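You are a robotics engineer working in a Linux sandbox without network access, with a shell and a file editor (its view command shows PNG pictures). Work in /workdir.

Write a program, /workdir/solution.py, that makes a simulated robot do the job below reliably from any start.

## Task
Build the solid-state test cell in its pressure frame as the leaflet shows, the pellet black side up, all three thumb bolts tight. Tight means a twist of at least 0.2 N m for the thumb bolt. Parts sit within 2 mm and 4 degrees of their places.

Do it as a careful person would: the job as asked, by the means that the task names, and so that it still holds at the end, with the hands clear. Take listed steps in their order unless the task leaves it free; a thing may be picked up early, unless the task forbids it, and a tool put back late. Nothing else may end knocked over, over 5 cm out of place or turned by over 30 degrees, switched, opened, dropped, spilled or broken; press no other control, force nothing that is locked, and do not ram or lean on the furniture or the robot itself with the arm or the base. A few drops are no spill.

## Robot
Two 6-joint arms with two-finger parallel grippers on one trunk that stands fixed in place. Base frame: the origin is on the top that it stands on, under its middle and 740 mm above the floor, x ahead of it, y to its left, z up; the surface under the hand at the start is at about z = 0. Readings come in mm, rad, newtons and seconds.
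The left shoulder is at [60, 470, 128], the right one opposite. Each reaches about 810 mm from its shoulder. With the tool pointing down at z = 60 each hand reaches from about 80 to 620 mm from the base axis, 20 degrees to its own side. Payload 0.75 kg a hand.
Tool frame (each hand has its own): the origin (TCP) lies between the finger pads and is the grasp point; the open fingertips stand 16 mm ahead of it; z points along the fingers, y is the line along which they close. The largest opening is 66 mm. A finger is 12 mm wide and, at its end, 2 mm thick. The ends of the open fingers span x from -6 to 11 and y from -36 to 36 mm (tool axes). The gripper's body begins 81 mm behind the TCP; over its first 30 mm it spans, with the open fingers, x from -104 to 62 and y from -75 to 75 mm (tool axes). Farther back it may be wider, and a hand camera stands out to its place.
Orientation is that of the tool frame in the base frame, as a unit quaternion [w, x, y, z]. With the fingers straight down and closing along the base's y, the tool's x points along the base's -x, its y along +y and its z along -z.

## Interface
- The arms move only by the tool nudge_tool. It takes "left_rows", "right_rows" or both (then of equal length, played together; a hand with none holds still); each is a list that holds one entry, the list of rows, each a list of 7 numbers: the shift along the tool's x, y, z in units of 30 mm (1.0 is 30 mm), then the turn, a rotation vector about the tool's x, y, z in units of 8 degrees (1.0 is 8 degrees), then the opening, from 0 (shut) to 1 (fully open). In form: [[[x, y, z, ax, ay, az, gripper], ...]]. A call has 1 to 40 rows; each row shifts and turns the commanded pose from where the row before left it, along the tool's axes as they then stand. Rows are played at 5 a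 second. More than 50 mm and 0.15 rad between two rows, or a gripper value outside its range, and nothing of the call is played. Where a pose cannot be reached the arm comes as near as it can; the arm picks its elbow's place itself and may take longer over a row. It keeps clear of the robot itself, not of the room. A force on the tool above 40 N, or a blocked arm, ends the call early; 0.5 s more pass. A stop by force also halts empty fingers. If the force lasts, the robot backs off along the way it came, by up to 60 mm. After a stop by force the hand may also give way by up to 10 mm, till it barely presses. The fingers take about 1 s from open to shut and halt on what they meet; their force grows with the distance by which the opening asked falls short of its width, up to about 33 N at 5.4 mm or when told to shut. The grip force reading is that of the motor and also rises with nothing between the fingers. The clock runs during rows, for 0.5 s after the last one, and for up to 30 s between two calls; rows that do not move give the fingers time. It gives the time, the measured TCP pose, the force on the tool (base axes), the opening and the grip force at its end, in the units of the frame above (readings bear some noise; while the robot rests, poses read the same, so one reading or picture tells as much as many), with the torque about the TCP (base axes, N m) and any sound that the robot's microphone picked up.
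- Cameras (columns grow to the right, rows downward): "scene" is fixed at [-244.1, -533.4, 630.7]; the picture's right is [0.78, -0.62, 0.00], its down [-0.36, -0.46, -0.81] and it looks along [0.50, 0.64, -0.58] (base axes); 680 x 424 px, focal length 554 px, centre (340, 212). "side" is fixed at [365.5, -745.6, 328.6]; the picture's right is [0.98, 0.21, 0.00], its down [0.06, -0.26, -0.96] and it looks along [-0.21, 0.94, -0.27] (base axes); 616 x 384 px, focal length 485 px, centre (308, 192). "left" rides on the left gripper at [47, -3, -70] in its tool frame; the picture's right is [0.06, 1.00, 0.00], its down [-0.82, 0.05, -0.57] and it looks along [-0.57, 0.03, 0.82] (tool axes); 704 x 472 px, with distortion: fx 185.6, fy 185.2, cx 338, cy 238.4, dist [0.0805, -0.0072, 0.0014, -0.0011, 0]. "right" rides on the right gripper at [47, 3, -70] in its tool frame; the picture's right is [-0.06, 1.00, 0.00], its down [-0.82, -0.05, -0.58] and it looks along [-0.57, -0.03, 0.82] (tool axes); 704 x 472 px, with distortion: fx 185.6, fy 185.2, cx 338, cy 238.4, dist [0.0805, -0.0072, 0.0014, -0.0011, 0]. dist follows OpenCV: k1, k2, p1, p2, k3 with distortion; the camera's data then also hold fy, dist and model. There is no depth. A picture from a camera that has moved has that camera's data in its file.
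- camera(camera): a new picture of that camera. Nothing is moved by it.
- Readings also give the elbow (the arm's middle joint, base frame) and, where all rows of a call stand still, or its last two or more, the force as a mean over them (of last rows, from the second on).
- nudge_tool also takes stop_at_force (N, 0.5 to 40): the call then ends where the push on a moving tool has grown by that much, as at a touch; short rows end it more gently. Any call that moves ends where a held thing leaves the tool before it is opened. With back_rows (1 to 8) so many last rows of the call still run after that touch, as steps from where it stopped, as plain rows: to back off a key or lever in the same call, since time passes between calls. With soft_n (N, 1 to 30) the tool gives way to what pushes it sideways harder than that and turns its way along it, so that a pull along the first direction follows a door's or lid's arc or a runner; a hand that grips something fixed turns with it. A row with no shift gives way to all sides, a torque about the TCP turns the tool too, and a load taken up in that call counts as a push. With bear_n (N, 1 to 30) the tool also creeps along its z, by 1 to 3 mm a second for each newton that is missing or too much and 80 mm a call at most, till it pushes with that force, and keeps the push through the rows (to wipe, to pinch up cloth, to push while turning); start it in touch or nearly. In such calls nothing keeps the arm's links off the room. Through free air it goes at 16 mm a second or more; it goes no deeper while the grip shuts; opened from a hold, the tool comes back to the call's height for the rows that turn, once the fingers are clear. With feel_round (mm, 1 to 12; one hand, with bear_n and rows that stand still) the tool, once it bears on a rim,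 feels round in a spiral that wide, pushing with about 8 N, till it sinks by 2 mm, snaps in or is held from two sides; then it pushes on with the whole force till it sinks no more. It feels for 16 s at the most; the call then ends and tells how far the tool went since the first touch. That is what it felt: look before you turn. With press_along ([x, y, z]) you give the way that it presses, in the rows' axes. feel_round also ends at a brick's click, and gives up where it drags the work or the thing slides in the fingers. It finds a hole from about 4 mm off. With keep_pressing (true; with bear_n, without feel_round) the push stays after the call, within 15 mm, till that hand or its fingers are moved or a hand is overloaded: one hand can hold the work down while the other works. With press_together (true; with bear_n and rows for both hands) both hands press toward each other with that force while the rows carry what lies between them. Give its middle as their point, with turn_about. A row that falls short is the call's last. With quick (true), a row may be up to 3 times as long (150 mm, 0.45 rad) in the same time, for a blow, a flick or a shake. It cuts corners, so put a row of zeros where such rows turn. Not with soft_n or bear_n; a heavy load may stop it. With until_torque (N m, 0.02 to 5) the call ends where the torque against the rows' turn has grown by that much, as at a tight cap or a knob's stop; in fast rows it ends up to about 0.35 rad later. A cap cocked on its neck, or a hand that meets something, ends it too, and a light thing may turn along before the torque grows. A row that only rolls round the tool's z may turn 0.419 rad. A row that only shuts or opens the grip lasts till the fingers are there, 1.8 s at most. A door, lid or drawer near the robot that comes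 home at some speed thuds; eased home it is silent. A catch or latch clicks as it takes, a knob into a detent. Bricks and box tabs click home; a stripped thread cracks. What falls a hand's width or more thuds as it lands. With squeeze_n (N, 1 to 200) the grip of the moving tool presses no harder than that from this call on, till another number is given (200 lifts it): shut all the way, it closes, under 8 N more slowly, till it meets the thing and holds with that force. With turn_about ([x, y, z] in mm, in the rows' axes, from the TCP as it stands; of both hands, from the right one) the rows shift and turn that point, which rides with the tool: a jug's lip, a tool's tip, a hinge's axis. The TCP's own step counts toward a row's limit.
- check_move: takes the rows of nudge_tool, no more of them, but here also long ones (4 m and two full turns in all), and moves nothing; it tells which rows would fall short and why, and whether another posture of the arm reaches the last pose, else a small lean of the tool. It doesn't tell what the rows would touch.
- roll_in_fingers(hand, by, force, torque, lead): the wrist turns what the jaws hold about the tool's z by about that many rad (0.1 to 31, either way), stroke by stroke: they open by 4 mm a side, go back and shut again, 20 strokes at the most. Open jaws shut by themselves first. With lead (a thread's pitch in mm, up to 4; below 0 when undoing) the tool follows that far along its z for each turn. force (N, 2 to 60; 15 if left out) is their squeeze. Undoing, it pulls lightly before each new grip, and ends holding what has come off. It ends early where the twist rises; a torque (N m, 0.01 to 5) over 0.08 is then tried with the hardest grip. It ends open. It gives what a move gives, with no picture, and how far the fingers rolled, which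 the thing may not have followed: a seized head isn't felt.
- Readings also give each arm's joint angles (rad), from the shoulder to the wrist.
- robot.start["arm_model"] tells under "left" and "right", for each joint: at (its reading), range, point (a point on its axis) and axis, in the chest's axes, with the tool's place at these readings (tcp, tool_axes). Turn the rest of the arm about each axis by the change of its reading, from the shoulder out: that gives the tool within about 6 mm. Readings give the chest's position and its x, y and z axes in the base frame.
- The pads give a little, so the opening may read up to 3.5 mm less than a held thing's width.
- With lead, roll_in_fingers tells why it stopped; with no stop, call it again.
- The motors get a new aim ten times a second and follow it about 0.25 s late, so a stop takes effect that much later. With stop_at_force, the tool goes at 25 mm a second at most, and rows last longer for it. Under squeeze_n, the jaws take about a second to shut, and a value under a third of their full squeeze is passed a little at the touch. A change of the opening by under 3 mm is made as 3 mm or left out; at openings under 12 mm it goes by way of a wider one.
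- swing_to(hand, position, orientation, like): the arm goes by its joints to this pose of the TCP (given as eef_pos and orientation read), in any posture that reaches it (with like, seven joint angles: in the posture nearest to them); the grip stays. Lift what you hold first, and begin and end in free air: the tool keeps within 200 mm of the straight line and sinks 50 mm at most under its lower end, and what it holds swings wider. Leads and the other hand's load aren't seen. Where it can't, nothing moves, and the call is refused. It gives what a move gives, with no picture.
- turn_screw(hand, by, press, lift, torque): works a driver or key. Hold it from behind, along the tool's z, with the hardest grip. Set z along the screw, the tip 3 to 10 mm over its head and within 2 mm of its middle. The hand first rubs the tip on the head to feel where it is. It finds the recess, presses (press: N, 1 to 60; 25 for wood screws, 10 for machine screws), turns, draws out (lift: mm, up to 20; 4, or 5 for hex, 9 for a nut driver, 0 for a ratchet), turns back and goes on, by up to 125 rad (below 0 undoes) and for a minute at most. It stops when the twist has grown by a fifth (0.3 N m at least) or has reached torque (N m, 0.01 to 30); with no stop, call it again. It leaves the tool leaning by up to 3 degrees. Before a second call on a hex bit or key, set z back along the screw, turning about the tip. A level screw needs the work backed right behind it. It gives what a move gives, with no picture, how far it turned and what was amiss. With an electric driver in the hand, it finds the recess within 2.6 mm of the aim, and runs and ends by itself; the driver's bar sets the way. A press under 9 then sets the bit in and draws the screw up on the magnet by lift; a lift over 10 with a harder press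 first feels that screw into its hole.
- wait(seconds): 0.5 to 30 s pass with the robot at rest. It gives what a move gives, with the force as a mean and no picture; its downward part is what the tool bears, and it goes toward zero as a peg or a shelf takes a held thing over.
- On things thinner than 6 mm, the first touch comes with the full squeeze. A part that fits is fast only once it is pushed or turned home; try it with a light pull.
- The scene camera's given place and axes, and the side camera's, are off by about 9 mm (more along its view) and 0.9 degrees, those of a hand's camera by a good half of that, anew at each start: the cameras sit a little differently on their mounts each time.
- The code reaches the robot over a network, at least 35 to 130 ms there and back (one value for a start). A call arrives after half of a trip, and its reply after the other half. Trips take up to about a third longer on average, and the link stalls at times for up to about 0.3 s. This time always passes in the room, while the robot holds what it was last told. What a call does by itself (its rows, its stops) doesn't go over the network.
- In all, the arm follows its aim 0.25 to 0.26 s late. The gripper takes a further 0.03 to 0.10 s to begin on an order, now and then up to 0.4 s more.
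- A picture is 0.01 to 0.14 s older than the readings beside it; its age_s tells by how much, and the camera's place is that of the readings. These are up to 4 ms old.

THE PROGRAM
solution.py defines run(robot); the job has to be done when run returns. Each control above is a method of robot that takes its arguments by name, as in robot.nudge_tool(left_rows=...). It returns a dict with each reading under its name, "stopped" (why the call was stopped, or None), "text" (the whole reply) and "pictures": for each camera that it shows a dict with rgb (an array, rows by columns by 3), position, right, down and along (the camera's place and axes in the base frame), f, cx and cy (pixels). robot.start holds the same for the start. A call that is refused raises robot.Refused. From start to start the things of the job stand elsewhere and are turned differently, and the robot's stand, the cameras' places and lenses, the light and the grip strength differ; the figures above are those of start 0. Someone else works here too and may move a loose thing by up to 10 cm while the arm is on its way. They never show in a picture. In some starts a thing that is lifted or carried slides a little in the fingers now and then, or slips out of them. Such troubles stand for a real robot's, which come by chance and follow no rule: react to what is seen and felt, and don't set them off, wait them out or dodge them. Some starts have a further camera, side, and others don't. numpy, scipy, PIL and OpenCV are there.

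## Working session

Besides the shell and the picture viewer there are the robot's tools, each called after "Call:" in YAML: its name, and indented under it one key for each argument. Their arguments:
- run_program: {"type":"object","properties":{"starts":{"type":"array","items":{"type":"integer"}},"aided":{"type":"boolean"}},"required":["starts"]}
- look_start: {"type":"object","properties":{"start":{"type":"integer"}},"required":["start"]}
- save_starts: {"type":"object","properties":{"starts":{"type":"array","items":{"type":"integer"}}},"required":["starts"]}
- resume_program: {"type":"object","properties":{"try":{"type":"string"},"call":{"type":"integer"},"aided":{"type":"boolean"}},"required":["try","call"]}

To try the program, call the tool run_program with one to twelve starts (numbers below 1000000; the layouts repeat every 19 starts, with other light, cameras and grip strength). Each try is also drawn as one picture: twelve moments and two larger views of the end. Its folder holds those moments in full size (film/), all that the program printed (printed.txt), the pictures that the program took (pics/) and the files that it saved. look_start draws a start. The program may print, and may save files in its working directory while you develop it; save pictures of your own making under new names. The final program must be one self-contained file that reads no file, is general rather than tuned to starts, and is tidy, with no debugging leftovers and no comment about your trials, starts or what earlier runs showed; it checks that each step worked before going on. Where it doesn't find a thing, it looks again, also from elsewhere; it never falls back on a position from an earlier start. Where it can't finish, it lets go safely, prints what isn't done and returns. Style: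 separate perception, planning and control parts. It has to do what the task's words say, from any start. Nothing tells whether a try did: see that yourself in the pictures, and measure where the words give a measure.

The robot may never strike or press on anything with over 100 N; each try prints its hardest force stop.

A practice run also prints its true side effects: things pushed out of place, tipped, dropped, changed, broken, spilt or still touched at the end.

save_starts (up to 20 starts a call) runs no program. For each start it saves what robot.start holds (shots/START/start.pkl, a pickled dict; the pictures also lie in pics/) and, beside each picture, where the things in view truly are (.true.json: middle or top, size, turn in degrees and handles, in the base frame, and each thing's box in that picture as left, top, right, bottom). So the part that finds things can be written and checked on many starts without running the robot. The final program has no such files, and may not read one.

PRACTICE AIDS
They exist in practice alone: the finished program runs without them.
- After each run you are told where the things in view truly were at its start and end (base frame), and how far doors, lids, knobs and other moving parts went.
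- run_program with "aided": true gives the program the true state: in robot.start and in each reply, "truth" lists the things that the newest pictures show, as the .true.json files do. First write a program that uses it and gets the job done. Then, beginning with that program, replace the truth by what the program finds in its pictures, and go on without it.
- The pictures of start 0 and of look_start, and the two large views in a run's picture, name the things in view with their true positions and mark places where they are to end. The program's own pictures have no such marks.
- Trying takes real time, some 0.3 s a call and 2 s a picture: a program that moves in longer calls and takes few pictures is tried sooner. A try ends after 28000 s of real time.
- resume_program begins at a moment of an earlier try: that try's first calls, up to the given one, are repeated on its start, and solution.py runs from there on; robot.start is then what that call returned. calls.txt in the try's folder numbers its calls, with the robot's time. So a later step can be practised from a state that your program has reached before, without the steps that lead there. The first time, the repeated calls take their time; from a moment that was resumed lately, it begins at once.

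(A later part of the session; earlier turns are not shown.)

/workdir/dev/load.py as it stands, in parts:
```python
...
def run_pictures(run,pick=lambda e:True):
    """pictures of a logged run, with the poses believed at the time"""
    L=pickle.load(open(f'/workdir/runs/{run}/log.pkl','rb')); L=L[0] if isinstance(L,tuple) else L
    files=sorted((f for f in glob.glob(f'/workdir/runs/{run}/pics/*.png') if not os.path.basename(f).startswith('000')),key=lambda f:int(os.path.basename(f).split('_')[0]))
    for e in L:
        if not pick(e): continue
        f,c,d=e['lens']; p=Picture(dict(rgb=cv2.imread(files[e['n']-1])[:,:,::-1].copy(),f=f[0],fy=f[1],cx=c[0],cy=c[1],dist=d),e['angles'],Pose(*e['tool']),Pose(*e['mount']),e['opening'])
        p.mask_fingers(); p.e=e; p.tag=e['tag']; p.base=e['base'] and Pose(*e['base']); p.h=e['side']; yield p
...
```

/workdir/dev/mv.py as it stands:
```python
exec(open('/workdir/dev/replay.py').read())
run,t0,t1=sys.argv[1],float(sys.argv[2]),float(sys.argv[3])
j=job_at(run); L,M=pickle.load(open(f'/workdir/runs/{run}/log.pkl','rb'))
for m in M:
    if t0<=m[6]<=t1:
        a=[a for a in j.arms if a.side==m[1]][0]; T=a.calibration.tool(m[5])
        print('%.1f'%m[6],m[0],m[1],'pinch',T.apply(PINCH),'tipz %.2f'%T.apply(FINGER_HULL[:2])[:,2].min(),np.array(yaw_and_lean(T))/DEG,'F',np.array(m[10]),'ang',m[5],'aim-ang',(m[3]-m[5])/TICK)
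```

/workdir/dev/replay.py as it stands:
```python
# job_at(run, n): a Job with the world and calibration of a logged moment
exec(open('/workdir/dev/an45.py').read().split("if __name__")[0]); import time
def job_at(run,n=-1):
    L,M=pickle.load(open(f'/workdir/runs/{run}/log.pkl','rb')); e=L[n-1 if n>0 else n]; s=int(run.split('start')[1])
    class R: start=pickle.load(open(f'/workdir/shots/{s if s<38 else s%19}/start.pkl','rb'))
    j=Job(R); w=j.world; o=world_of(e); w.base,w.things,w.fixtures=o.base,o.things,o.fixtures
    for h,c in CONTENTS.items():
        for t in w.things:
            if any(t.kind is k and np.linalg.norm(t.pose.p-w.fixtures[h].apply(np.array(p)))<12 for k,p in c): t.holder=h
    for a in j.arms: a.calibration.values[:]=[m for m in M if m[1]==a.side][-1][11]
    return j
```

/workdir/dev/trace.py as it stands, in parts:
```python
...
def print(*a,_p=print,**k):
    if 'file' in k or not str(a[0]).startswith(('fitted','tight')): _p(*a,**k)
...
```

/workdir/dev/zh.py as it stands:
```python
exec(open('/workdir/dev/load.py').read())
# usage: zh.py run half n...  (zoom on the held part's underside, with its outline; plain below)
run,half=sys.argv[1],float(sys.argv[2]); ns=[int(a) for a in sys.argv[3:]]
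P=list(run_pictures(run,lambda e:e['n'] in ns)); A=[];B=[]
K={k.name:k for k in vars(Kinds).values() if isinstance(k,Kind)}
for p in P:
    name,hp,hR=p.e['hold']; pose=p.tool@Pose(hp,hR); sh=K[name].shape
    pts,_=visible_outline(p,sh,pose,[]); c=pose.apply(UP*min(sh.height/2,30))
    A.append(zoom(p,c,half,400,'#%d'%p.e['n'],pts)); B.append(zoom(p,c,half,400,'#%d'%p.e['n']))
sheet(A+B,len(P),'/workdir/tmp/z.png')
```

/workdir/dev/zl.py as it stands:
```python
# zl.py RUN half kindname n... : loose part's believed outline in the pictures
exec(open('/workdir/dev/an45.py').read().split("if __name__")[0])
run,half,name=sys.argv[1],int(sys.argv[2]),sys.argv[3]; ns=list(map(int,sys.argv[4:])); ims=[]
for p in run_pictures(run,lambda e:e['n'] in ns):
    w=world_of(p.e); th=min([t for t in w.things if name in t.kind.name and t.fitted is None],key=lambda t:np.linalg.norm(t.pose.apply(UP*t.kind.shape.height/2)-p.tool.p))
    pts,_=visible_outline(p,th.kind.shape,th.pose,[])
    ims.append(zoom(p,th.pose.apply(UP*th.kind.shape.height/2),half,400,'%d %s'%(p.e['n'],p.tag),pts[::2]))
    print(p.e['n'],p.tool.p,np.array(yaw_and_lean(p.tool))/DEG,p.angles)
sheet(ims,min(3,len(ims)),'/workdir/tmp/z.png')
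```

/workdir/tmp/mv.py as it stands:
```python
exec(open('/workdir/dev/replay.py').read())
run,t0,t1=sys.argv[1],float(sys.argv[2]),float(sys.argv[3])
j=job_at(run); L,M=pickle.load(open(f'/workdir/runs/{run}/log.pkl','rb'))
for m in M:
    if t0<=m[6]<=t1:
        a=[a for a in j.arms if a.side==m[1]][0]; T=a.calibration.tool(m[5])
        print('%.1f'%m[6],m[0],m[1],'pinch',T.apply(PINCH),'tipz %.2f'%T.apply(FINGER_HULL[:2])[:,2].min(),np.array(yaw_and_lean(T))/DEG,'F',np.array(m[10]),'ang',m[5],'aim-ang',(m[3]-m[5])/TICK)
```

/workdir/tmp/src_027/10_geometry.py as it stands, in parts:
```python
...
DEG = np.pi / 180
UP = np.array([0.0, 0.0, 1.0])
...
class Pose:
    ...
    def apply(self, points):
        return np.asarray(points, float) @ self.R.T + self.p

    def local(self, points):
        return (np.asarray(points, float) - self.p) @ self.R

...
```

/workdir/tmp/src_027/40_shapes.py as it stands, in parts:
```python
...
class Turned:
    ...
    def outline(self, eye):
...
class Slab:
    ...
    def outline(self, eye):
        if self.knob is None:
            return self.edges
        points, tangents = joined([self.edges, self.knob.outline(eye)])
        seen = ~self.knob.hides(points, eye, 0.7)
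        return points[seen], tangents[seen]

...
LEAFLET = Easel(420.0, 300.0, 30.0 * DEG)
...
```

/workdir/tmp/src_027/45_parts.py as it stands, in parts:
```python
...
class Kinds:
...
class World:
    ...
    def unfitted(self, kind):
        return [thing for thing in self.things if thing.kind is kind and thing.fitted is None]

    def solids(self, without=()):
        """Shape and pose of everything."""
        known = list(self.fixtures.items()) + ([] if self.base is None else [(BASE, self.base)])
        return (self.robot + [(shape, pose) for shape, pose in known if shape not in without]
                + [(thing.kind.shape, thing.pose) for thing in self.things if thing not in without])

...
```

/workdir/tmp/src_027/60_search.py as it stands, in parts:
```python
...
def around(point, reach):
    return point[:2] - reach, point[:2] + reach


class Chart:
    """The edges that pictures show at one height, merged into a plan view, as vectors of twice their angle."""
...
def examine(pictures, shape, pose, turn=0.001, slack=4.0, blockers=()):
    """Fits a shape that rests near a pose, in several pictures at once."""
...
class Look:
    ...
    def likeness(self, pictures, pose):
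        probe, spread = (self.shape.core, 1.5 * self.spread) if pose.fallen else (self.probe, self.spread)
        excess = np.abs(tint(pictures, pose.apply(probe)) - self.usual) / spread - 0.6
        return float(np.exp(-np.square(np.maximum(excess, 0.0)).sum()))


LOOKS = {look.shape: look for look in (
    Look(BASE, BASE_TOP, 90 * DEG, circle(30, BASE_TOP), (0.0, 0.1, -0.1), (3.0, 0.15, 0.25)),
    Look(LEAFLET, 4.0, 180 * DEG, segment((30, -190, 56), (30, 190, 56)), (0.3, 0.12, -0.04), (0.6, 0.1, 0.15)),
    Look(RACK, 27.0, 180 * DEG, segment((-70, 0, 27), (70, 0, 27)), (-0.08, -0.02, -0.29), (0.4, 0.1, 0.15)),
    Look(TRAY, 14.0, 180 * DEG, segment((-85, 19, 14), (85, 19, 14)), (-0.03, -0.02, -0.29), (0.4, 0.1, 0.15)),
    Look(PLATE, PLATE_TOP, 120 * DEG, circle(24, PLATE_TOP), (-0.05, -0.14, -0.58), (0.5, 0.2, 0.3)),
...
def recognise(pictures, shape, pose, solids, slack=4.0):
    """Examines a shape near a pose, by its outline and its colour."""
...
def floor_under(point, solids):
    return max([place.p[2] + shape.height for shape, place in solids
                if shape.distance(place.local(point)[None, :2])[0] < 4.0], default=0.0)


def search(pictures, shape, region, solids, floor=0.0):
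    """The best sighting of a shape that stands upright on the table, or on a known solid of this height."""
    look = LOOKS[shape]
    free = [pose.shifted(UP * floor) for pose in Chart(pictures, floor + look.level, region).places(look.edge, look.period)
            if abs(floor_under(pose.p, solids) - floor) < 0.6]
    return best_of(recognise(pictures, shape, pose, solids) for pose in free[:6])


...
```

View /workdir/tmp/z.png

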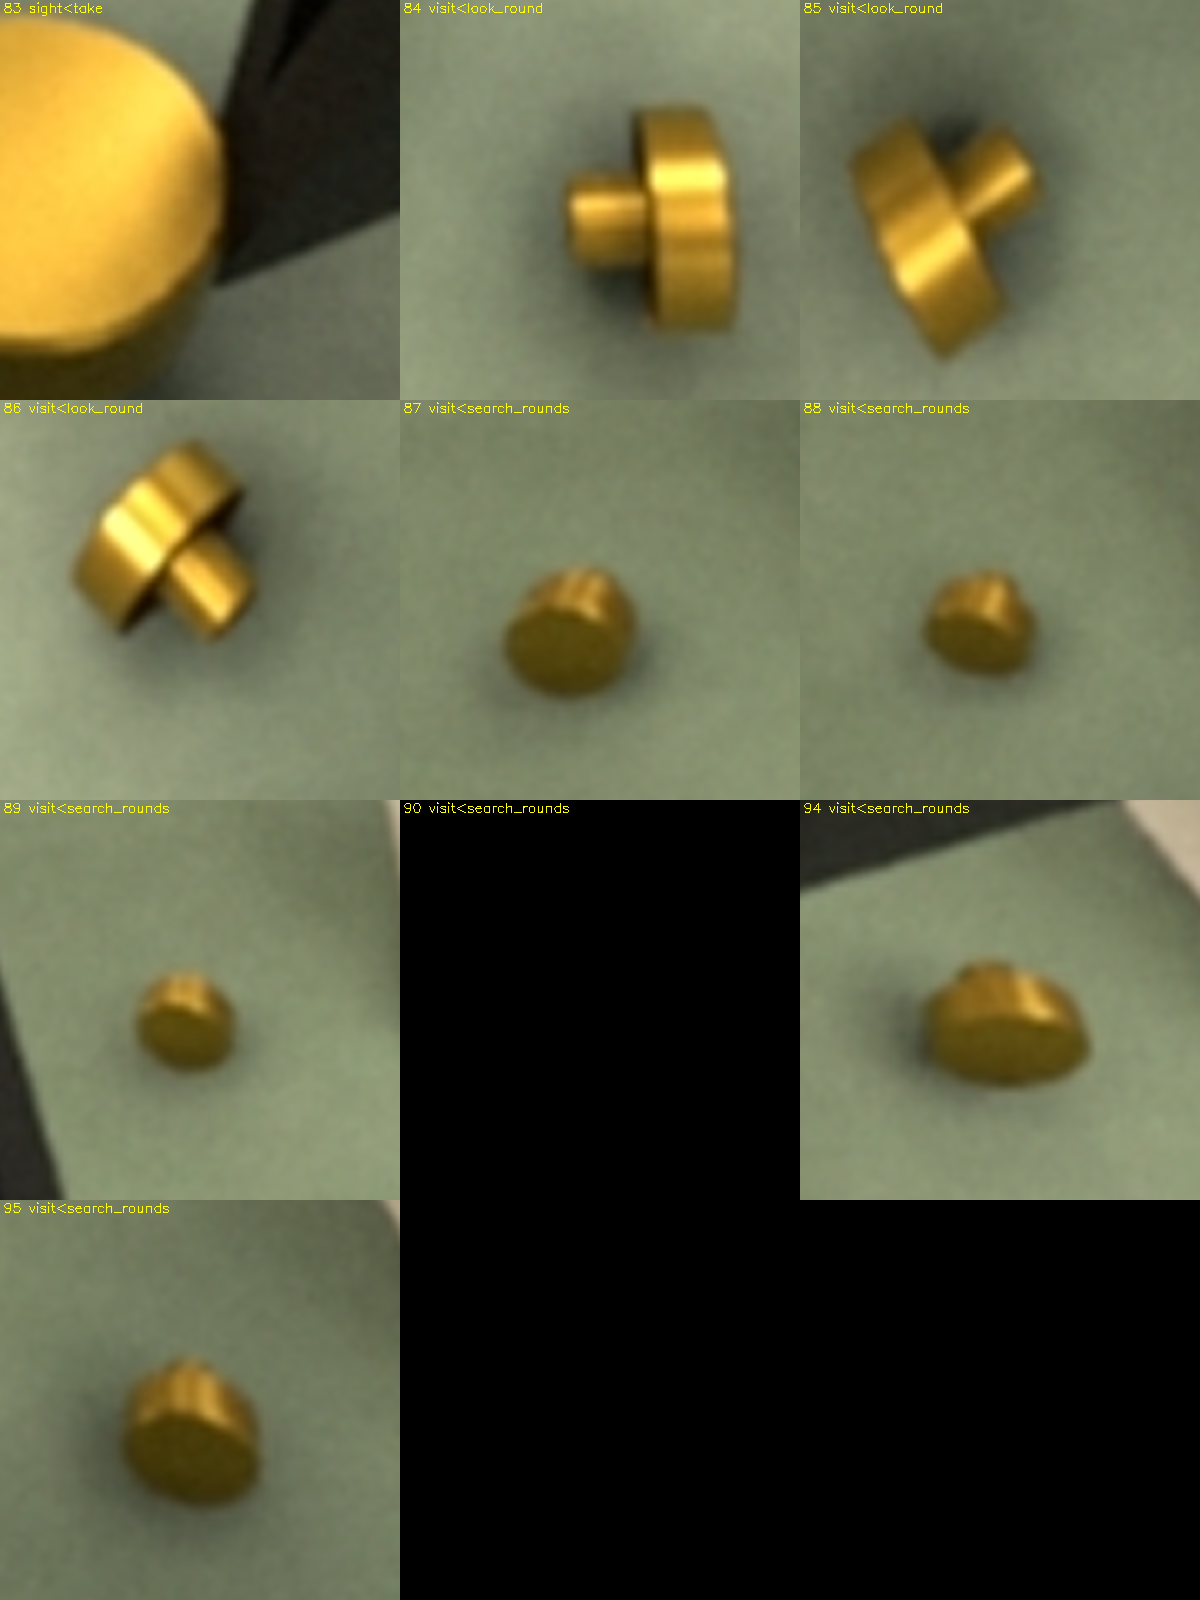

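```bash
cd /workdir; cat > tmp/a2.py <<'E'
exec(open('/workdir/dev/replay.py').read())
run='027_start86'; j=job_at(run,85); w=j.world; th=w.unfitted(Kinds.brass_piston)[0]; shape=th.kind.shape
P=list(run_pictures(run,lambda e:e['n'] in(84,85,86))); solids=w.solids([th]); print(w.fixtures[LEAFLET].p,w.fixtures[LEAFLET].yaw/DEG)
region=around(np.array([493,212.]),150.)
for rest in shape.rests:
    middle = rest.apply(UP * shape.height / 2)
    points, tangents = shape.outline(rest.local(middle + 1000.0 * UP))
    edge = rest.apply(points) - middle, tangents @ rest.R.T
    places = Chart(P, middle[2], region).places(edge, 360 * DEG)
    print(rest.tilt/DEG,[(p.p[:2].tolist(),round(p.yaw/DEG),floor_under(p.p,solids)) for p in places[:6]])
    for p in places[:2]:
        pose=p@rest; f=recognise(P,shape,pose,solids); print(f.support,LOOKS[shape].likeness(P,f.pose),examine(P,shape,pose,.05).support,f.pose.p)
E
python3 tmp/a2.py
```

```text
[473.22 -77.53   0.  ] 2.805376050054045
51.63251461513846 [([475.0, 218.0], 164, 0.0), ([365.0, 286.0], -157, np.float64(14.0)), ([369.0, 122.0], 172, np.float64(14.0)), ([563.0, 66.0], -165, np.float64(259.8076211353316)), ([475.0, 66.0], 39, np.float64(259.8076211353316)), ([345.0, 144.0], -126, np.float64(14.0))]
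0.41434661788078286 1.0 0.41434661788078286 [481.93 215.96   5.1 ]
0.14321218524386636 0.44705886440411896 0.34488297057832634 [372.88 284.88   5.1 ]
90.0 [([369.0, 182.0], -1, np.float64(14.0)), ([369.0, 138.0], 0, np.float64(14.0)), ([561.0, 96.0], 70, np.float64(259.8076211353316)), ([369.0, 224.0], -1, np.float64(14.0)), ([381.0, 168.0], 180, 0.0), ([381.0, 254.0], 180, 0.0)]
0.1066643300550083 0.488047010787219 0.20421869593076403 [352.44 180.21  16.  ]
0.12469740019766964 0.48363176818879294 0.1980667952915194 [352.94 137.    16.  ]
180.0 [([469.0, 218.0], 34, 0.0), ([361.0, 284.0], 129, np.float64(14.0)), ([509.0, 70.0], 163, np.float64(259.8076211353316)), ([559.0, 64.0], 155, np.float64(259.8076211353316)), ([479.0, 66.0], -25, np.float64(259.8076211353316)), ([365.0, 122.0], -68, np.float64(14.0))]
0.47643598259833303 1.0 0.47643598259833303 [467.67 219.14  24.  ]
0.11139242178804289 0.44599320338919524 0.32259598329695494 [359.12 282.95  24.  ]
```

```bash
cd /workdir; cat > tmp/a3.py <<'E'
import glob,re
tk=0
for f in sorted(glob.glob('/workdir/runs/02[0-57]_*/notes.txt')):
    N=open(f).read().split('\n'); last=None
    for i,l in enumerate(N):
        if ' TAKE ' in l: last=l; ti=i; tk+=1
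        if 'RECOVER' in l and ('left the' in l) and last and 'ring' not in last:
            fd=next((m for m in N[i+1:] if ' found ' in m or 'RECOVER' in m or 'SEAT' in m),'')
            print(f.split('/')[3],last[:72],'| held' if any(' hold [' in m for m in N[ti:i]) else '| rise','|',fd[5:90])
print(tk)
E
python3 tmp/a3.py; ls runs | grep -c 02; ls runs | grep 026
```

```text
023_start39  673 TAKE pellet left 8 [294.92, 161.94, 22.0] to [186.2, -66.64, 65.0] | held | found pellet [209.89, -37.9, 21.0] from [191.97, -59.61, 22.14]
023_start41  233 TAKE steel piston left 0 [212.92, 311.98, 0.0] to [227.84, 4.33, 27 | held | found steel piston [242.79, 209.78, 0.0] from [248.69, 150.3, 0.88]
023_start41  936 TAKE brass piston left 0 [529.87, 303.1, 0.0] to [227.3, 4.31, 71.0 | rise | found brass piston [532.78, 300.7, 2.44] from [532.96, 303.11, 2.44]
023_start50 1050 TAKE thumb bolt right 20 [350.98, -141.37, 3.5] to [184.56, 73.25,  | held | RECOVER the left arm was stopped: stopped (left hand): the held thing left the tool; 
023_start50 1050 TAKE thumb bolt right 20 [350.98, -141.37, 3.5] to [184.56, 73.25,  | held | 
025_start58  504 TAKE pellet left 8 [294.05, 163.21, 22.0] to [186.7, -65.04, 65.0] | held | found pellet [185.87, -64.03, 81.0] from [189.1, -63.86, 22.0]
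025_start62  450 TAKE pellet left 0 [372.37, 216.9, 22.0] to [277.99, -30.31, 65.0] | rise | found pellet [373.47, 216.16, 22.0] from [371.71, 217.59, 22.0]
025_start62  506 TAKE pellet left 0 [373.47, 216.16, 22.0] to [277.99, -30.31, 65.0] | rise | found pellet [373.64, 217.38, 22.0] from [373.19, 216.99, 22.0]
025_start62  551 TAKE pellet left 0 [373.64, 217.38, 22.0] to [277.99, -30.31, 65.0] | held | found pellet [278.35, -31.16, 81.0] from [276.93, -29.01, 22.0]
025_start64  826 TAKE pressure plate right 0 [248.18, -307.71, 0.0] to [286.18, 15.2 | held | found pressure plate [250.97, -312.04, 0.0] from [250.33, -301.48, 0.0]
025_start64  864 TAKE pressure plate right 0 [250.97, -312.04, 0.0] to [286.18, 15.2 | held | found pressure plate [249.34, -310.34, 0.0] from [249.55, -313.35, 0.0]
025_start68  421 TAKE steel jacket left 65 [-63.89, 171.28, 0.0] to [130.0, 275.0, 0 | rise | found steel jacket [-61.59, 176.91, 0.0] from [-64.4, 169.61, 0.0]
025_start72  989 TAKE thumb bolt right 20 [282.07, -244.1, 3.5] to [278.91, 56.55, 1 | rise | found thumb bolt [276.75, -239.29, 3.5] from [281.42, -242.24, 3.5]
025_start75  235 TAKE steel piston left 0 [195.54, 225.95, 0.0] to [297.63, -35.66,  | held | found steel piston [210.81, 202.68, 0.0] from [233.2, 141.17, 0.0]
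027_start80  497 TAKE pellet left 8 [279.16, 128.65, 22.0] 0 | held | found pellet [281.44, 128.92, 22.0] tilt 0.0 yaw -92.37 middle [281.44, 128.92, 25.0]
027_start80 1207 TAKE thumb bolt right 0 [277.59, -238.35, 3.5] 0 | rise | found thumb bolt [275.06, -241.18, 3.5] tilt 0.07 yaw -100.13 middle [275.01, -241.13
027_start86  556 TAKE brass piston left 4 [495.08, 215.01, 0.0] 0 | rise | RECOVER the brass piston can't be found
548
58
026_start0
026_start1
026_start2
026_start23
026_start28
026_start3
026_start4
026_start5
026_start7
026_start9
```

```bash
cd /workdir; grep -n -A42 "TAKE cell body" runs/027_start91/notes.txt | cut -c1-200 | head -64; python3 dev/zh.py 027_start91 60 62 63 64 65 66 69
```

```text
68: 368 TAKE cell body left 0 [143.6, 211.74, 0.0] 0
69- 371   loose #60 [0.2, -0.28, -0.29] 0.85 214 [0.14, 0.21, 0.21]
70- 376   loose #61 [-0.12, 0.23, 0.33] 0.86 212 
71- 379   loose #62 [0.1, 0.2, -0.05] 0.86 160 
72- 381   hold [2.22, 0.01, 34.29] 29.1 13.8
73- 387   held #63 [-0.03, -0.04, 0.27] [0.05, 0.25, 0.0] 0.75 161 z 82.24
74- 387   base #63 [-0.22, -0.36, 0.13, 0.0]
75- 387   fitted steel piston [-2.4, -1.85, 27.09] 0.1 0.92 26
76- 399   feed 22.0 13 end -0.9(-0.2,0.3)5N | 1.5(-1.1,0.2)1 1.5(-0.5,0.5)-0 2.9(0.3,-0.4)-1 3.0(0.4,-0.4)-1 3.0(0.3,-0.4)-1 3.0(0.3,-0.4)-1 3.0(0.3,-0.4)-1 3.0(0.3,-0.4)-0 2.4(0.1,0.1)0 1.3(-0.8,-0.2
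77- 399   held #64 [0.01, 0.02, 0.05] [-0.07, 0.1, 0.0] 0.77 161 z 64.18
78- 399   base #64 [0.06, 0.49, 0.17, -0.01]
79- 399   fitted steel piston [-2.47, -1.88, 27.14] 0.05 1.0 15
80- 412   feed 22.0 14 end -1.1(0.5,-0.6)5N | 0.9(-0.5,1.1)-3 1.9(-0.4,0.6)-1 1.9(-0.4,0.6)-0 2.0(-0.4,0.6)-1 2.0(-0.4,0.6)-1 2.0(-0.4,0.6)-1 2.1(-0.4,0.4)-0 2.2(-0.3,0.3)-0 2.3(-0.3,0.3)-1 1.4(-0.0,-
81- 412   held #65 [-0.07, 0.02, 0.03] [0.01, -0.05, 0.0] 0.73 161 z 64.06
82- 412   base #65 [0.11, 0.04, 0.16, 0.0]
83- 412   fitted steel piston [-2.47, -1.49, 27.14] 0.08 1.0 16
84- 419   feed 22.0 6 end -1.1(-0.0,-0.4)6N | 0.4(-0.2,0.4)-2 1.3(-0.1,-0.0)-1 0.6(-0.2,-1.4)-0 -0.6(-0.3,0.0)1 -0.9(0.1,-0.9)3 -1.1(-0.0,-0.4)6
85- 419   held #66 [-0.1, 0.02, 0.03] [-0.04, -0.14, -0.0] 0.75 160 z 64.06
86- 419   base #66 [-0.25, 0.07, 0.27, 0.04]
87- 419   fitted steel piston [-2.69, -1.43, 27.24] 0.08 1.0 18
88- 428   feed 22.0 8 end -1.2(0.5,-1.1)9N | 0.8(0.7,-1.6)-1 3.2(0.7,-2.0)-1 1.6(-0.2,-0.2)-0 0.3(-0.1,-0.3)0 0.3(-0.3,0.0)-0 -1.1(0.1,0.1)1 -1.1(0.4,-0.5)4 -1.2(0.5,-1.1)9
89- 428   held #67 [0.04, -0.03, -0.15] [0.07, -0.27, 0.0] 0.78 160 z 64.26
90- 428   base #67 [0.32, -0.41, 0.33, -0.05]
91- 428   fitted steel piston [-2.51, -1.44, 27.3] 0.07 1.0 14
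92- 438   feed 22.0 10 end -1.0(0.0,-0.5)6N | 1.5(-1.3,-0.4)-1 2.2(-0.6,-0.1)-1 1.4(-0.2,-0.5)-0 1.5(-0.4,-0.1)-1 1.1(-0.1,-0.8)0 0.1(-0.1,0.4)0 -0.9(-0.2,0.0)2 -0.9(0.0,-0.6)4 -1.0(-0.0,-0.4)3 -1.0(0
93- 438   held #68 [0.04, 0.01, -0.05] [-0.03, -0.02, 0.0] 0.75 160 z 64.35
94- 438   base #68 [-0.3, -0.04, 0.27, 0.02]
95- 438   fitted steel piston [-2.36, -1.36, 27.25] 0.1 0.99 15
96- 447   feed 22.0 9 end -0.9(0.5,-0.6)6N | 1.8(1.9,0.4)-2 2.7(1.7,-0.4)-0 2.8(1.2,-1.4)-0 2.8(0.3,0.3)-1 2.6(0.8,-0.6)-0 0.7(0.2,2.2)0 -0.4(-0.1,-0.3)0 -0.7(0.8,-0.4)1 -0.9(0.5,-0.6)6
97- 447   held #69 [-0.05, 0.03, -0.03] [-0.04, -0.15, -0.0] 0.74 160 z 64.41
98- 447   base #69 [0.08, 0.37, 0.34, 0.03]
99- 447   fitted steel piston [-2.53, -1.49, 27.32] 0.07 1.0 16
100- 462   feed 22.0 15 end -1.0(0.3,-1.2)6N | 1.5(-0.1,-1.0)-2 3.4(0.1,-1.5)-1 3.2(0.9,0.1)-0 0.9(-0.4,1.8)-2 1.1(-0.5,1.3)-2 1.5(-0.3,1.0)-2 4.6(0.7,-0.6)-2 4.3(0.3,-1.0)0 2.0(-0.4,0.7)-1 2.0(-0.0,-
101- 462   held #70 [0.0, -0.03, 0.04] [0.04, 0.07, 0.0] 0.76 160 z 64.28
102- 462   base #70 [0.27, -0.17, 0.24, -0.05]
103- 462   fitted steel piston [-2.62, -1.42, 27.21] 0.07 1.0 16
104- 476   feed 22.0 15 end -0.8(0.3,-0.9)6N | 2.9(-1.2,-0.8)-2 3.7(-0.9,-0.5)-1 3.4(-0.2,-1.5)1 3.6(-0.9,0.3)-2 3.6(0.0,-0.4)-0 3.4(-0.4,-1.2)1 2.7(-0.4,-0.9)2 2.0(-0.3,0.5)1 1.9(0.0,-0.2)-2 1.7(-0.4
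105- 476   held #71 [-0.1, 0.03, 0.02] [-0.02, -0.14, -0.0] 0.78 159 z 64.41
106- 476   base #71 [-0.19, 0.14, 0.41, 0.04]
107- 476   fitted steel piston [-2.61, -1.24, 27.39] 0.05 1.0 18
108- 490   feed 22.0 15 end -1.2(-0.0,-0.4)6N | 2.2(3.2,-2.1)-2 3.8(1.6,0.3)-1 3.7(1.4,-0.9)0 2.2(0.5,-0.9)1 2.2(-0.2,1.5)-0 2.3(1.1,0.3)0 2.4(-0.2,-0.5)0 2.4(-0.2,-0.5)-0 2.4(-0.2,-0.5)-0 2.4(0.1,-1.
109- 490   held #72 [0.06, -0.01, -0.06] [0.02, -0.07, 0.0] 0.76 160 z 64.23
110- 490   base #72 [-0.25, -0.3, 0.16, -0.04]
--
124: 542 TAKE cell body left 0 [144.07, 211.15, 0.0] 0
125- 545   loose #76 [0.43, 0.17, -0.4] 0.82 213 [0.1, 0.22, 0.21]
126- 550   loose #77 [-0.04, 0.15, 0.46] 0.88 211 
127- 554   loose #78 [0.13, 0.18, 0.19] 0.9 160 
128- 556   hold [3.05, -0.03, 34.39] 29.1 14.3
129- 562   held #79 [0.08, 0.05, 0.24] [0.02, 0.09, 0.0] 0.78 161 z 82.53
130- 562   base #79 [0.31, -0.22, 0.24, 0.08]
131- 562   fitted steel piston [-2.11, -1.64, 27.25] 0.08 0.96 25
132- 574   feed 22.0 13 end -0.7(0.2,-0.1)5N | 5.3(0.2,-0.8)1 3.0(0.6,-0.8)1 2.9(0.5,0.1)-1 2.9(0.5,0.1)1 2.9(0.5,0.1)-1 3.0(-0.4,-1.2)-1 3.0(-0.4,-1.1)-1 3.0(-0.4,-1.1)-0 2.9(0.3,0.2)0 1.9(-0.4,0.5)1
133- 574   held #80 [-0.02, -0.04, 0.02] [0.05, 0.02, 0.0] 0.8 160 z 64.47
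134- 574   base #80 [0.07, 0.06, 0.16, -0.08]
135- 574   fitted steel piston [-2.29, -1.64, 27.13] 0.06 1.0 15
136- 587   feed 22.0 14 end -1.0(0.4,0.1)7N | 0.9(0.1,-0.1)-1 3.2(0.3,1.4)-1 3.7(-0.3,0.1)-1 3.1(0.0,-0.6)0 3.0(-0.1,-0.2)0 2.4(-0.4,0.9)1 1.5(-0.4,1.1)0 0.9(0.2,-0.2)0 0.6(0.1,0.1)0 -0.1(0.4,0.3)1 -0
137- 587   held #81 [-0.05, 0.03, 0.01] [-0.08, -0.04, 0.0] 0.8 161 z 64.18
138- 587   base #81 [-0.3, -0.06, -0.02, -0.02]
139- 587   fitted steel piston [-2.37, -1.57, 26.95] 0.08 1.0 16
140- 596   feed 22.0 8 end -0.6(0.3,0.3)8N | 2.0(0.2,1.4)-1 2.3(0.3,0.7)-1 2.0(0.0,-0.0)0 1.6(-0.2,0.8)-1 1.5(0.2,-0.4)1 -0.3(-0.1,1.2)0 -0.5(0.2,0.6)3 -0.6(0.3,0.3)8
141- 596   held #82 [0.08, -0.01, -0.05] [-0.03, 0.04, 0.0] 0.76 162 z 64.42
142- 596   base #82 [0.16, -0.0, 0.16, -0.01]
143- 596   fitted steel piston [-2.29, -1.5, 27.14] 0.09 1.0 15Traceback (most recent call last):
  File "/workdir/dev/zh.py", line 7, in <module>
    name,hp,hR=p.e['hold']; pose=p.tool@Pose(hp,hR); sh=K[name].shape
    ^^^^^^^^^^
TypeError: cannot unpack non-iterable NoneType object
```

View /workdir/tmp/z.png

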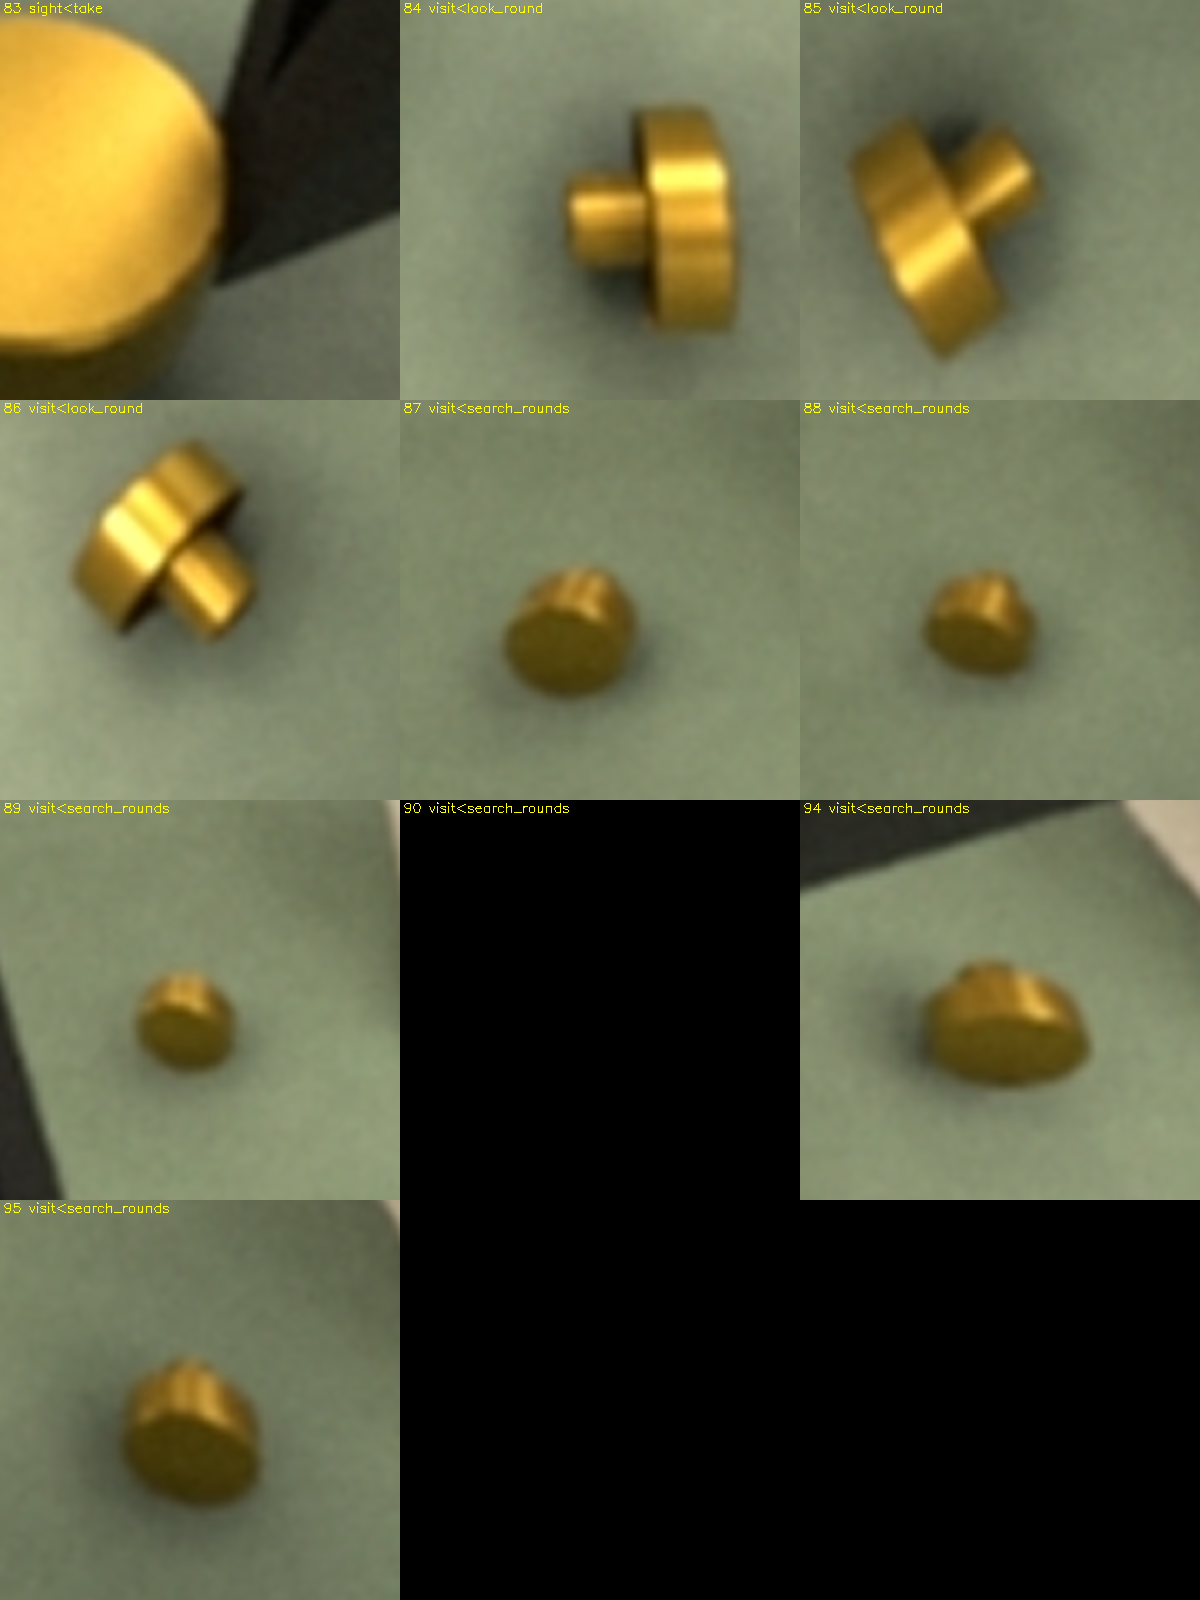

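```bash
cd /workdir; cat > tmp/a4.py <<'E'
import glob,re,numpy as np,collections
D=collections.defaultdict(list)
for f in sorted(glob.glob('/workdir/runs/02[57]_*/notes.txt')):
    N=open(f).read().split('\n'); last=None; prev={}; first=False
    for i,l in enumerate(N):
        if ' TAKE ' in l: last=re.search(r'TAKE (.*) (left|right)',l).group(1); first=True
        m=re.search(r'fitted (.*) \[(.*)\] (\S+) (\S+) (\d+)',l)
        if m:
            p=np.array(eval(m.group(2))); held='held' in N[i-2] or 'tip' in N[i-2]
            if held and first: D[last,m.group(1)].append((int(m.group(5)),float(m.group(4)),np.hypot(*p[:2]),np.hypot(*(p-prev.get(m.group(1),0*p))[:2]),sum('feed' in x for x in N[i:i+next((k for k,x in enumerate(N[i:]) if 'SEAT' in x or 'RECOVER' in x),0)]))); first=False
            prev[m.group(1)]=p
np.set_printoptions(precision=2,suppress=True,linewidth=200)
for k,v in D.items():
    v=np.array(v); print(k,len(v),'points',np.percentile(v[:,0],[0,10,50,100]),'sup',np.percentile(v[:,1],[0,10,50]),'off',np.percentile(v[:,2],[50,90,100]),'jump',np.percentile(v[:,3],[50,90,100]),'feeds',np.bincount(v[:,4].astype(int)))
    if k[0]=='cell body': print(v[v[:,4]<9])
E
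python3 tmp/a4.py
```

```text
('steel piston', 'white cup') 24 points [12.  19.3 59.5 68. ] sup [0.73 0.87 0.92] off [0.32 0.64 0.7 ] jump [0.19 0.37 0.52] feeds [ 0 23  0  0  1]
('lower seal ring', 'steel piston') 36 points [42.  48.  62.5 82. ] sup [0.47 0.61 0.76] off [0.62 1.25 1.59] jump [0.33 0.94 1.35] feeds [11 23  0  0  0  0  1  0  0  0  0  1]
('cell body', 'steel piston') 29 points [ 0.  0. 21. 57.] sup [0.   0.   0.93] off [2.16 2.83 3.03] jump [0.56 2.59 2.92] feeds [ 1 18  0  0  1  0  0  0  0  0  0  9]
[[ 0.    0.    0.24  0.23  1.  ]
 [ 0.    0.    0.4   0.35  1.  ]
 [19.    0.98  2.33  2.69  4.  ]
 [57.    0.73  0.96  0.56  1.  ]
 [20.    0.99  2.88  2.2   1.  ]
 [13.    1.    1.76  1.99  1.  ]
 [20.    1.    2.21  2.42  1.  ]
 [ 0.    0.    0.64  0.43  1.  ]
 [23.    0.84  0.91  0.86  1.  ]
 [ 0.    0.    0.37  0.75  1.  ]
 [36.    0.82  0.77  0.14  1.  ]
 [39.    0.68  0.15  0.43  1.  ]
 [22.    0.99  2.82  2.57  1.  ]
 [10.    0.85  0.71  0.17  1.  ]
 [12.    0.88  1.56  0.75  1.  ]
 [21.    0.99  2.37  1.91  1.  ]
 [11.    0.97  0.8   0.69  1.  ]
 [16.    1.    1.63  1.95  1.  ]
 [23.    0.98  2.46  0.46  0.  ]
 [ 0.    0.    0.35  0.17  1.  ]]
('steel jacket', 'cell body') 18 points [ 90.  94.  99. 118.] sup [0.67 0.72 0.82] off [0.94 1.34 1.47] jump [0.19 0.35 0.67] feeds [ 0 18]
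('pellet', 'cell body') 16 points [239.  240.  258.5 291. ] sup [0.63 0.69 0.73] off [1.2  1.65 1.8 ] jump [0.25 0.51 0.56] feeds [ 0 15  0  0  0  0  0  0  0  0  1]
('upper seal ring', 'cell body') 15 points [174. 228. 257. 282.] sup [0.65 0.71 0.76] off [1.22 1.63 1.91] jump [0.14 0.2  0.39] feeds [ 0 13  1  0  1]
('brass piston', 'cell body') 14 points [ 58.  180.3 214.5 234. ] sup [0.54 0.66 0.73] off [0.79 1.36 1.79] jump [0.28 0.61 0.75] feeds [ 0 14]
('black cap', 'brass piston') 14 points [ 0.   0.  13.5 57. ] sup [0.   0.   0.77] off [0.72 2.24 2.28] jump [0.49 1.   1.89] feeds [ 0 12  2]
('thumb bolt', 'pressure plate') 40 points [ 45.   60.9 110.  189. ] sup [0.57 0.67 0.73] off [0.39 1.05 1.46] jump [0.54 1.1  1.97] feeds [ 5 31  3  1]
```

```bash
cd /workdir; grep -n -A12 "TAKE steel jacket" runs/027_start87/notes.txt runs/025_start68/notes.txt | cut -c6-200 | head -60; python3 dev/zl.py 027_start87 70 jacket 62 63 64; t=$(grep "TAKE steel jacket" runs/027_start87/notes.txt | head -1 | awk '{print $1}'); python3 dev/mv.py 027_start87 $((t+5)) $((t+36)) | cut -c1-200; grep -h "TAKE" runs/02[2357]*/notes.txt | grep -E "(left|right) (5[4-9]|6[0-9]|70) " | cut -c1-80
```

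```text
027_start87/notes.txt:76: 408 TAKE steel jacket left 65 [-64.68, 171.33, 0.0] 0
027_start87/notes.txt-77- 421   loose #62 [1.97, -0.38, 0.49] 0.73 159 [-1.16, -0.01, -0.04]
027_start87/notes.txt-78- 426   loose #63 [1.36, 0.55, -0.21] 0.8 82 
027_start87/notes.txt-79- 430   loose #64 [-2.55, -1.75, 2.6] 0.52 46 
027_start87/notes.txt-80- 430 RECOVER the steel jacket is not where it was
027_start87/notes.txt-81- 440   search 20 24 0.72 [-87.44, 167.51, 0.0]
027_start87/notes.txt-82- 440   fallen 0.0 0.35 [-71.36, 161.24, 20.0] 90.0 -99.1
027_start87/notes.txt-83- 440 found steel jacket [-87.44, 167.51, 0.0] tilt 0.0 yaw -0.0 middle [-87.44, 167.51, 12.0] near [-63.89, 169.75, 0.0]
027_start87/notes.txt-84- 440 RECOVER no arm can bring the steel jacket to its place
027_start87/notes.txt-85- 450 RECOVER no arm can bring the steel jacket to its place
027_start87/notes.txt-86- 457 RECOVER no arm can bring the steel jacket to its place
027_start87/notes.txt-87- 462 RECOVER no arm can bring the steel jacket to its place
027_start87/notes.txt-88- 466 RECOVER no arm can bring the steel jacket to its place

025_start68/notes.txt:87: 421 TAKE steel jacket left 65 [-63.89, 171.28, 0.0] to [130.0, 275.0, 0.0]
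025_start68/notes.txt-88- 434   loose #65 [0.91, -0.11, 0.18] 0.64 161 [-1.03, -0.01, -0.03]
025_start68/notes.txt-89- 439   loose #66 [0.78, 0.06, 0.19] 0.72 82 
025_start68/notes.txt-90- 443   loose #67 [-3.31, -1.43, 0.19] 0.72 61 
025_start68/notes.txt-91- 445 STOP stopped in row 6 (left hand): the held thing left the tool; the commanded pose is now the measured one
025_start68/notes.txt-92- 445 RECOVER the left arm was stopped: stopped in row 6 (left hand): the held thing left the tool; the commanded pose is now the measured one
025_start68/notes.txt-93- 455   search 20 24 0.62 [-61.59, 176.91, 0.0]
025_start68/notes.txt-94- 455   search 20 24 0.0 None
025_start68/notes.txt-95- 455   search 20 24 0.0 None
025_start68/notes.txt-96- 455   search 20 24 0.0 None
025_start68/notes.txt-97- 455   search 20 24 0.0 None
025_start68/notes.txt-98- 455   search 20 24 0.0 None
025_start68/notes.txt-99- 455   search 20 24 0.0 None

025_start68/notes.txt:103: 455 TAKE steel jacket left 63 [-61.59, 176.91, 0.0] to [130.0, 275.0, 0.0]
025_start68/notes.txt-104- 459   loose #69 [1.67, -0.51, 0.07] 0.65 161 [-1.02, -0.02, -0.03]
025_start68/notes.txt-105- 465   loose #70 [0.39, 0.29, 0.3] 0.69 82 
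025_start68/notes.txt-106- 467   loose #71 [0.39, -0.02, -0.03] 0.83 58 
025_start68/notes.txt-107- 470   hold [18.82, 0.16, 21.66] 38.8 19.8
025_start68/notes.txt-108- 474   held #72 [-0.01, -0.08, -0.19] [0.13, -0.78, -0.24] 0.96 58 z 18.02
025_start68/notes.txt-109- 479   floor 2.07 4.6
025_start68/notes.txt:110: 485 TAKE steel jacket left -4 [129.9, 274.35, 0.0] to [180.92, -71.83, 49.0]
025_start68/notes.txt-111- 492   loose #73 [0.15, 0.7, -0.04] 0.8 154 [-1.08, 0.01, -0.01]
025_start68/notes.txt-112- 497   loose #74 [-0.05, 0.36, 1.1] 0.73 154 
025_start68/notes.txt-113- 500   loose #75 [0.33, 0.22, 0.0] 0.68 129 
025_start68/notes.txt-114- 503   hold [2.31, 0.1, 24.86] 39.4 18.9
025_start68/notes.txt-115- 511   held #76 [-0.01, 0.0, -0.28] [-0.06, -0.12, -0.0] 0.8 129 z 97.22
025_start68/notes.txt-116- 511   base #76 [-0.01, -0.26, -0.25, -0.0]
025_start68/notes.txt-117- 511   fitted cell body [0.19, 0.69, 42.79] 0.01 0.73 101
025_start68/notes.txt-118- 529   feed 32.0 21 end -31.2(0.5,-0.7)8N | 0.9(0.2,1.9)-1 3.8(0.1,-0.4)-2 -1.5(-0.1,0.5)-1 -3.4(0.3,0.2)0 -4.2(0.4,-0.1)-1 -4.3(0.4,-0.1)-0 -7.1(0.3,0.5)1 -10.3(0.4,0.7
025_start68/notes.txt-119- 529   held #77 [-0.02, -0.06, 0.51] [0.18, 0.19, 0.01] 0.71 74 z 49.06
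025_start68/notes.txt-120- 529   base #77 [0.3, 0.19, 0.15, 0.07]
025_start68/notes.txt-121- 529   fitted cell body [-0.22, 1.06, 42.72] 0.11 0.83 114
025_start68/notes.txt-122- 535   base #78 [-0.31, 0.13, 0.11, 0.04]
62 [-51.34 175.73  64.55] [-166.01   65.2 ] [-1.3   0.19  2.45 -1.39  1.21  2.6 ]
63 [-49.84 174.29  31.5 ] [-166.07   65.14] [-1.3   0.32  2.44 -1.43  1.19  2.72]
64 [-47.95 176.39  29.89] [-165.89   64.94] [-1.29  0.32  2.45 -1.43  1.18  2.74]
421.0 play left pinch [-60.29 173.32  57.92] tipz 52.15 [-166.23   65.09] F [ 1.1 -1.6  0.5] ang [-1.3   0.19  2.44 -1.38  1.21  2.59] aim-ang [-1.58 -3.21  2.65 -7.33 -0.45  3.48]
421.8 swing left pinch [-60.59 173.45  57.17] tipz 51.40 [-166.01   65.2 ] F [ 0.2 -1.4  0.4] ang [-1.3   0.19  2.45 -1.39  1.21  2.6 ] aim-ang [-1.39 -4.52  0.04 -2.74  0.81 -1.09]
423.0 play left pinch [-60.52 173.61  56.88] tipz 51.12 [-166.07   65.15] F [ 0.6 -0.8  0.2] ang [-1.3   0.19  2.45 -1.39  1.21  2.6 ] aim-ang [-1.47 -4.51 -0.51 -2.7   1.51 -3.69]
424.9 play left pinch [-60.84 174.7   25.07] tipz 19.31 [-166.43   65.24] F [-0.2  2.6  0.8] ang [-1.3   0.32  2.45 -1.43  1.19  2.72] aim-ang [ 2.8  -4.32 -5.02 -3.81 -0.19  1.55]
425.7 swing left pinch [-60.81 174.62  25.05] tipz 19.29 [-166.43   65.24] F [-1.5  1.4  0.5] ang [-1.3   0.32  2.45 -1.43  1.19  2.72] aim-ang [ 2.79 -4.37 -4.9  -3.75 -0.12  1.55]
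426.4 swing left pinch [-59.09 172.04  24.12] tipz 18.35 [-166.07   65.14] F [-1.4  1.3  0.5] ang [-1.3   0.32  2.44 -1.43  1.19  2.72] aim-ang [ 3.4  -3.72 -4.66 -3.91  0.97  5.46]
427.3 swing left pinch [-57.72 172.58  23.64] tipz 17.87 [-166.07   65.08] F [-0.6 -1.1  0.4] ang [-1.29  0.32  2.45 -1.43  1.19  2.73] aim-ang [ 3.78 -8.57  3.69 -1.85  1.59  3.84]
430.9 play left pinch [-57.16 174.09  22.47] tipz 16.70 [-165.89   64.94] F [ 1.1 -1.3 -1.5] ang [-1.29  0.32  2.45 -1.43  1.18  2.74] aim-ang [ 2.   -8.38 -0.82 -0.5   4.02 -0.72]
431.7 swing left pinch [-57.13 173.8   22.54] tipz 16.77 [-165.78   64.97] F [ 0.8  0.  -0.7] ang [-1.29  0.32  2.45 -1.43  1.18  2.74] aim-ang [ 0.55 -8.47 -1.07 -0.98  2.93  0.58]
432.8 play left pinch [-57.15 174.4   22.42] tipz 16.65 [-165.85   64.94] F [-0.9 -0.4 -0.6] ang [-1.29  0.32  2.45 -1.43  1.18  2.74] aim-ang [ 0.35 -8.21 -1.79 -1.99  2.94  0.58]
434.6 play left pinch [-56.98 173.67  56.42] tipz 50.64 [-165.59   64.75] F [-0.5 -0.6 -1.9] ang [-1.29  0.19  2.45 -1.38  1.21  2.6 ] aim-ang [  1.4  -13.86  -4.54   0.08   6.77  -2.15]
435.3 swing left pinch [-56.95 173.56  56.88] tipz 51.10 [-165.6    64.74] F [ 0.3 -0.4 -1.5] ang [-1.29  0.19  2.45 -1.38  1.21  2.6 ] aim-ang [  1.42 -12.64  -4.58   0.06   6.81  -2.15]
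436.1 swing right pinch [ 280.39 -515.75  257.85] tipz 253.84 [-11.58  -0.11] F [0.5 0.1 0.6] ang [-0.19 -0.41  1.85 -0.05  1.74  0.07] aim-ang [ 0.   -3.44 -6.96  0.38  0.27  0.  ]
437.8 play left pinch [-56.89 173.4   57.74] tipz 51.96 [-165.6    64.75] F [ 0.2 -0.6 -0.6] ang [-1.29  0.18  2.45 -1.38  1.21  2.6 ] aim-ang [  1.34 -10.48  -4.67   0.01   6.65  -2.15]
440.0 play left pinch [ 25.7  155.23 123.86] tipz 117.84 [172.82  49.88] F [-0.9  2.  -0.2] ang [-1.2   0.14  1.97 -0.79  1.55  2.28] aim-ang [  4.52  -0.61 -13.83  -2.17   7.39  -2.24]
440.8 swing left pinch [ 26.19 154.44 124.51] tipz 118.49 [172.68  49.76] F [-1.4  2.  -0.4] ang [-1.2   0.14  1.97 -0.79  1.56  2.28] aim-ang [  4.73  -1.22 -10.56  -3.36   6.05  -2.24]
 434 TAKE steel jacket left 65 [-64.42, 171.47, 0.0] to [130.0, 275.0, 0.0]
 178 TAKE white cup left 61 [-19.88, 103.74, 0.0] to [130.0, 225.0, 0.0]
 228 TAKE steel piston left 58 [-44.3, 179.3, 0.0] to [180.0, 275.0, 0.0]
 421 TAKE steel jacket left 65 [-63.89, 171.28, 0.0] to [130.0, 275.0, 0.0]
 455 TAKE steel jacket left 63 [-61.59, 176.91, 0.0] to [130.0, 275.0, 0.0]
 178 TAKE white cup left 61 [-18.7, 104.06, 0.0] to [130.0, 225.0, 0.0]
 230 TAKE steel piston left 58 [-44.29, 179.45, 0.0] to [180.0, 275.0, 0.0]
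 879 TAKE pressure plate right 58 [-40.49, -170.08, 0.0] to [255.0, -400.0, 0.0]
1121 TAKE pressure plate right 54 [-28.14, -180.05, 0.0] 0
 294 TAKE white cup right 58 [-12.97, -106.94, 0.0] 0
 408 TAKE steel jacket left 65 [-64.68, 171.33, 0.0] 0
 178 TAKE white cup left 58 [-19.65, 104.77, 0.0] 0
 196 TAKE white cup left 61 [-42.03, 150.57, 0.0] 0
 231 TAKE steel piston left 58 [-44.3, 179.22, 0.0] 0
```

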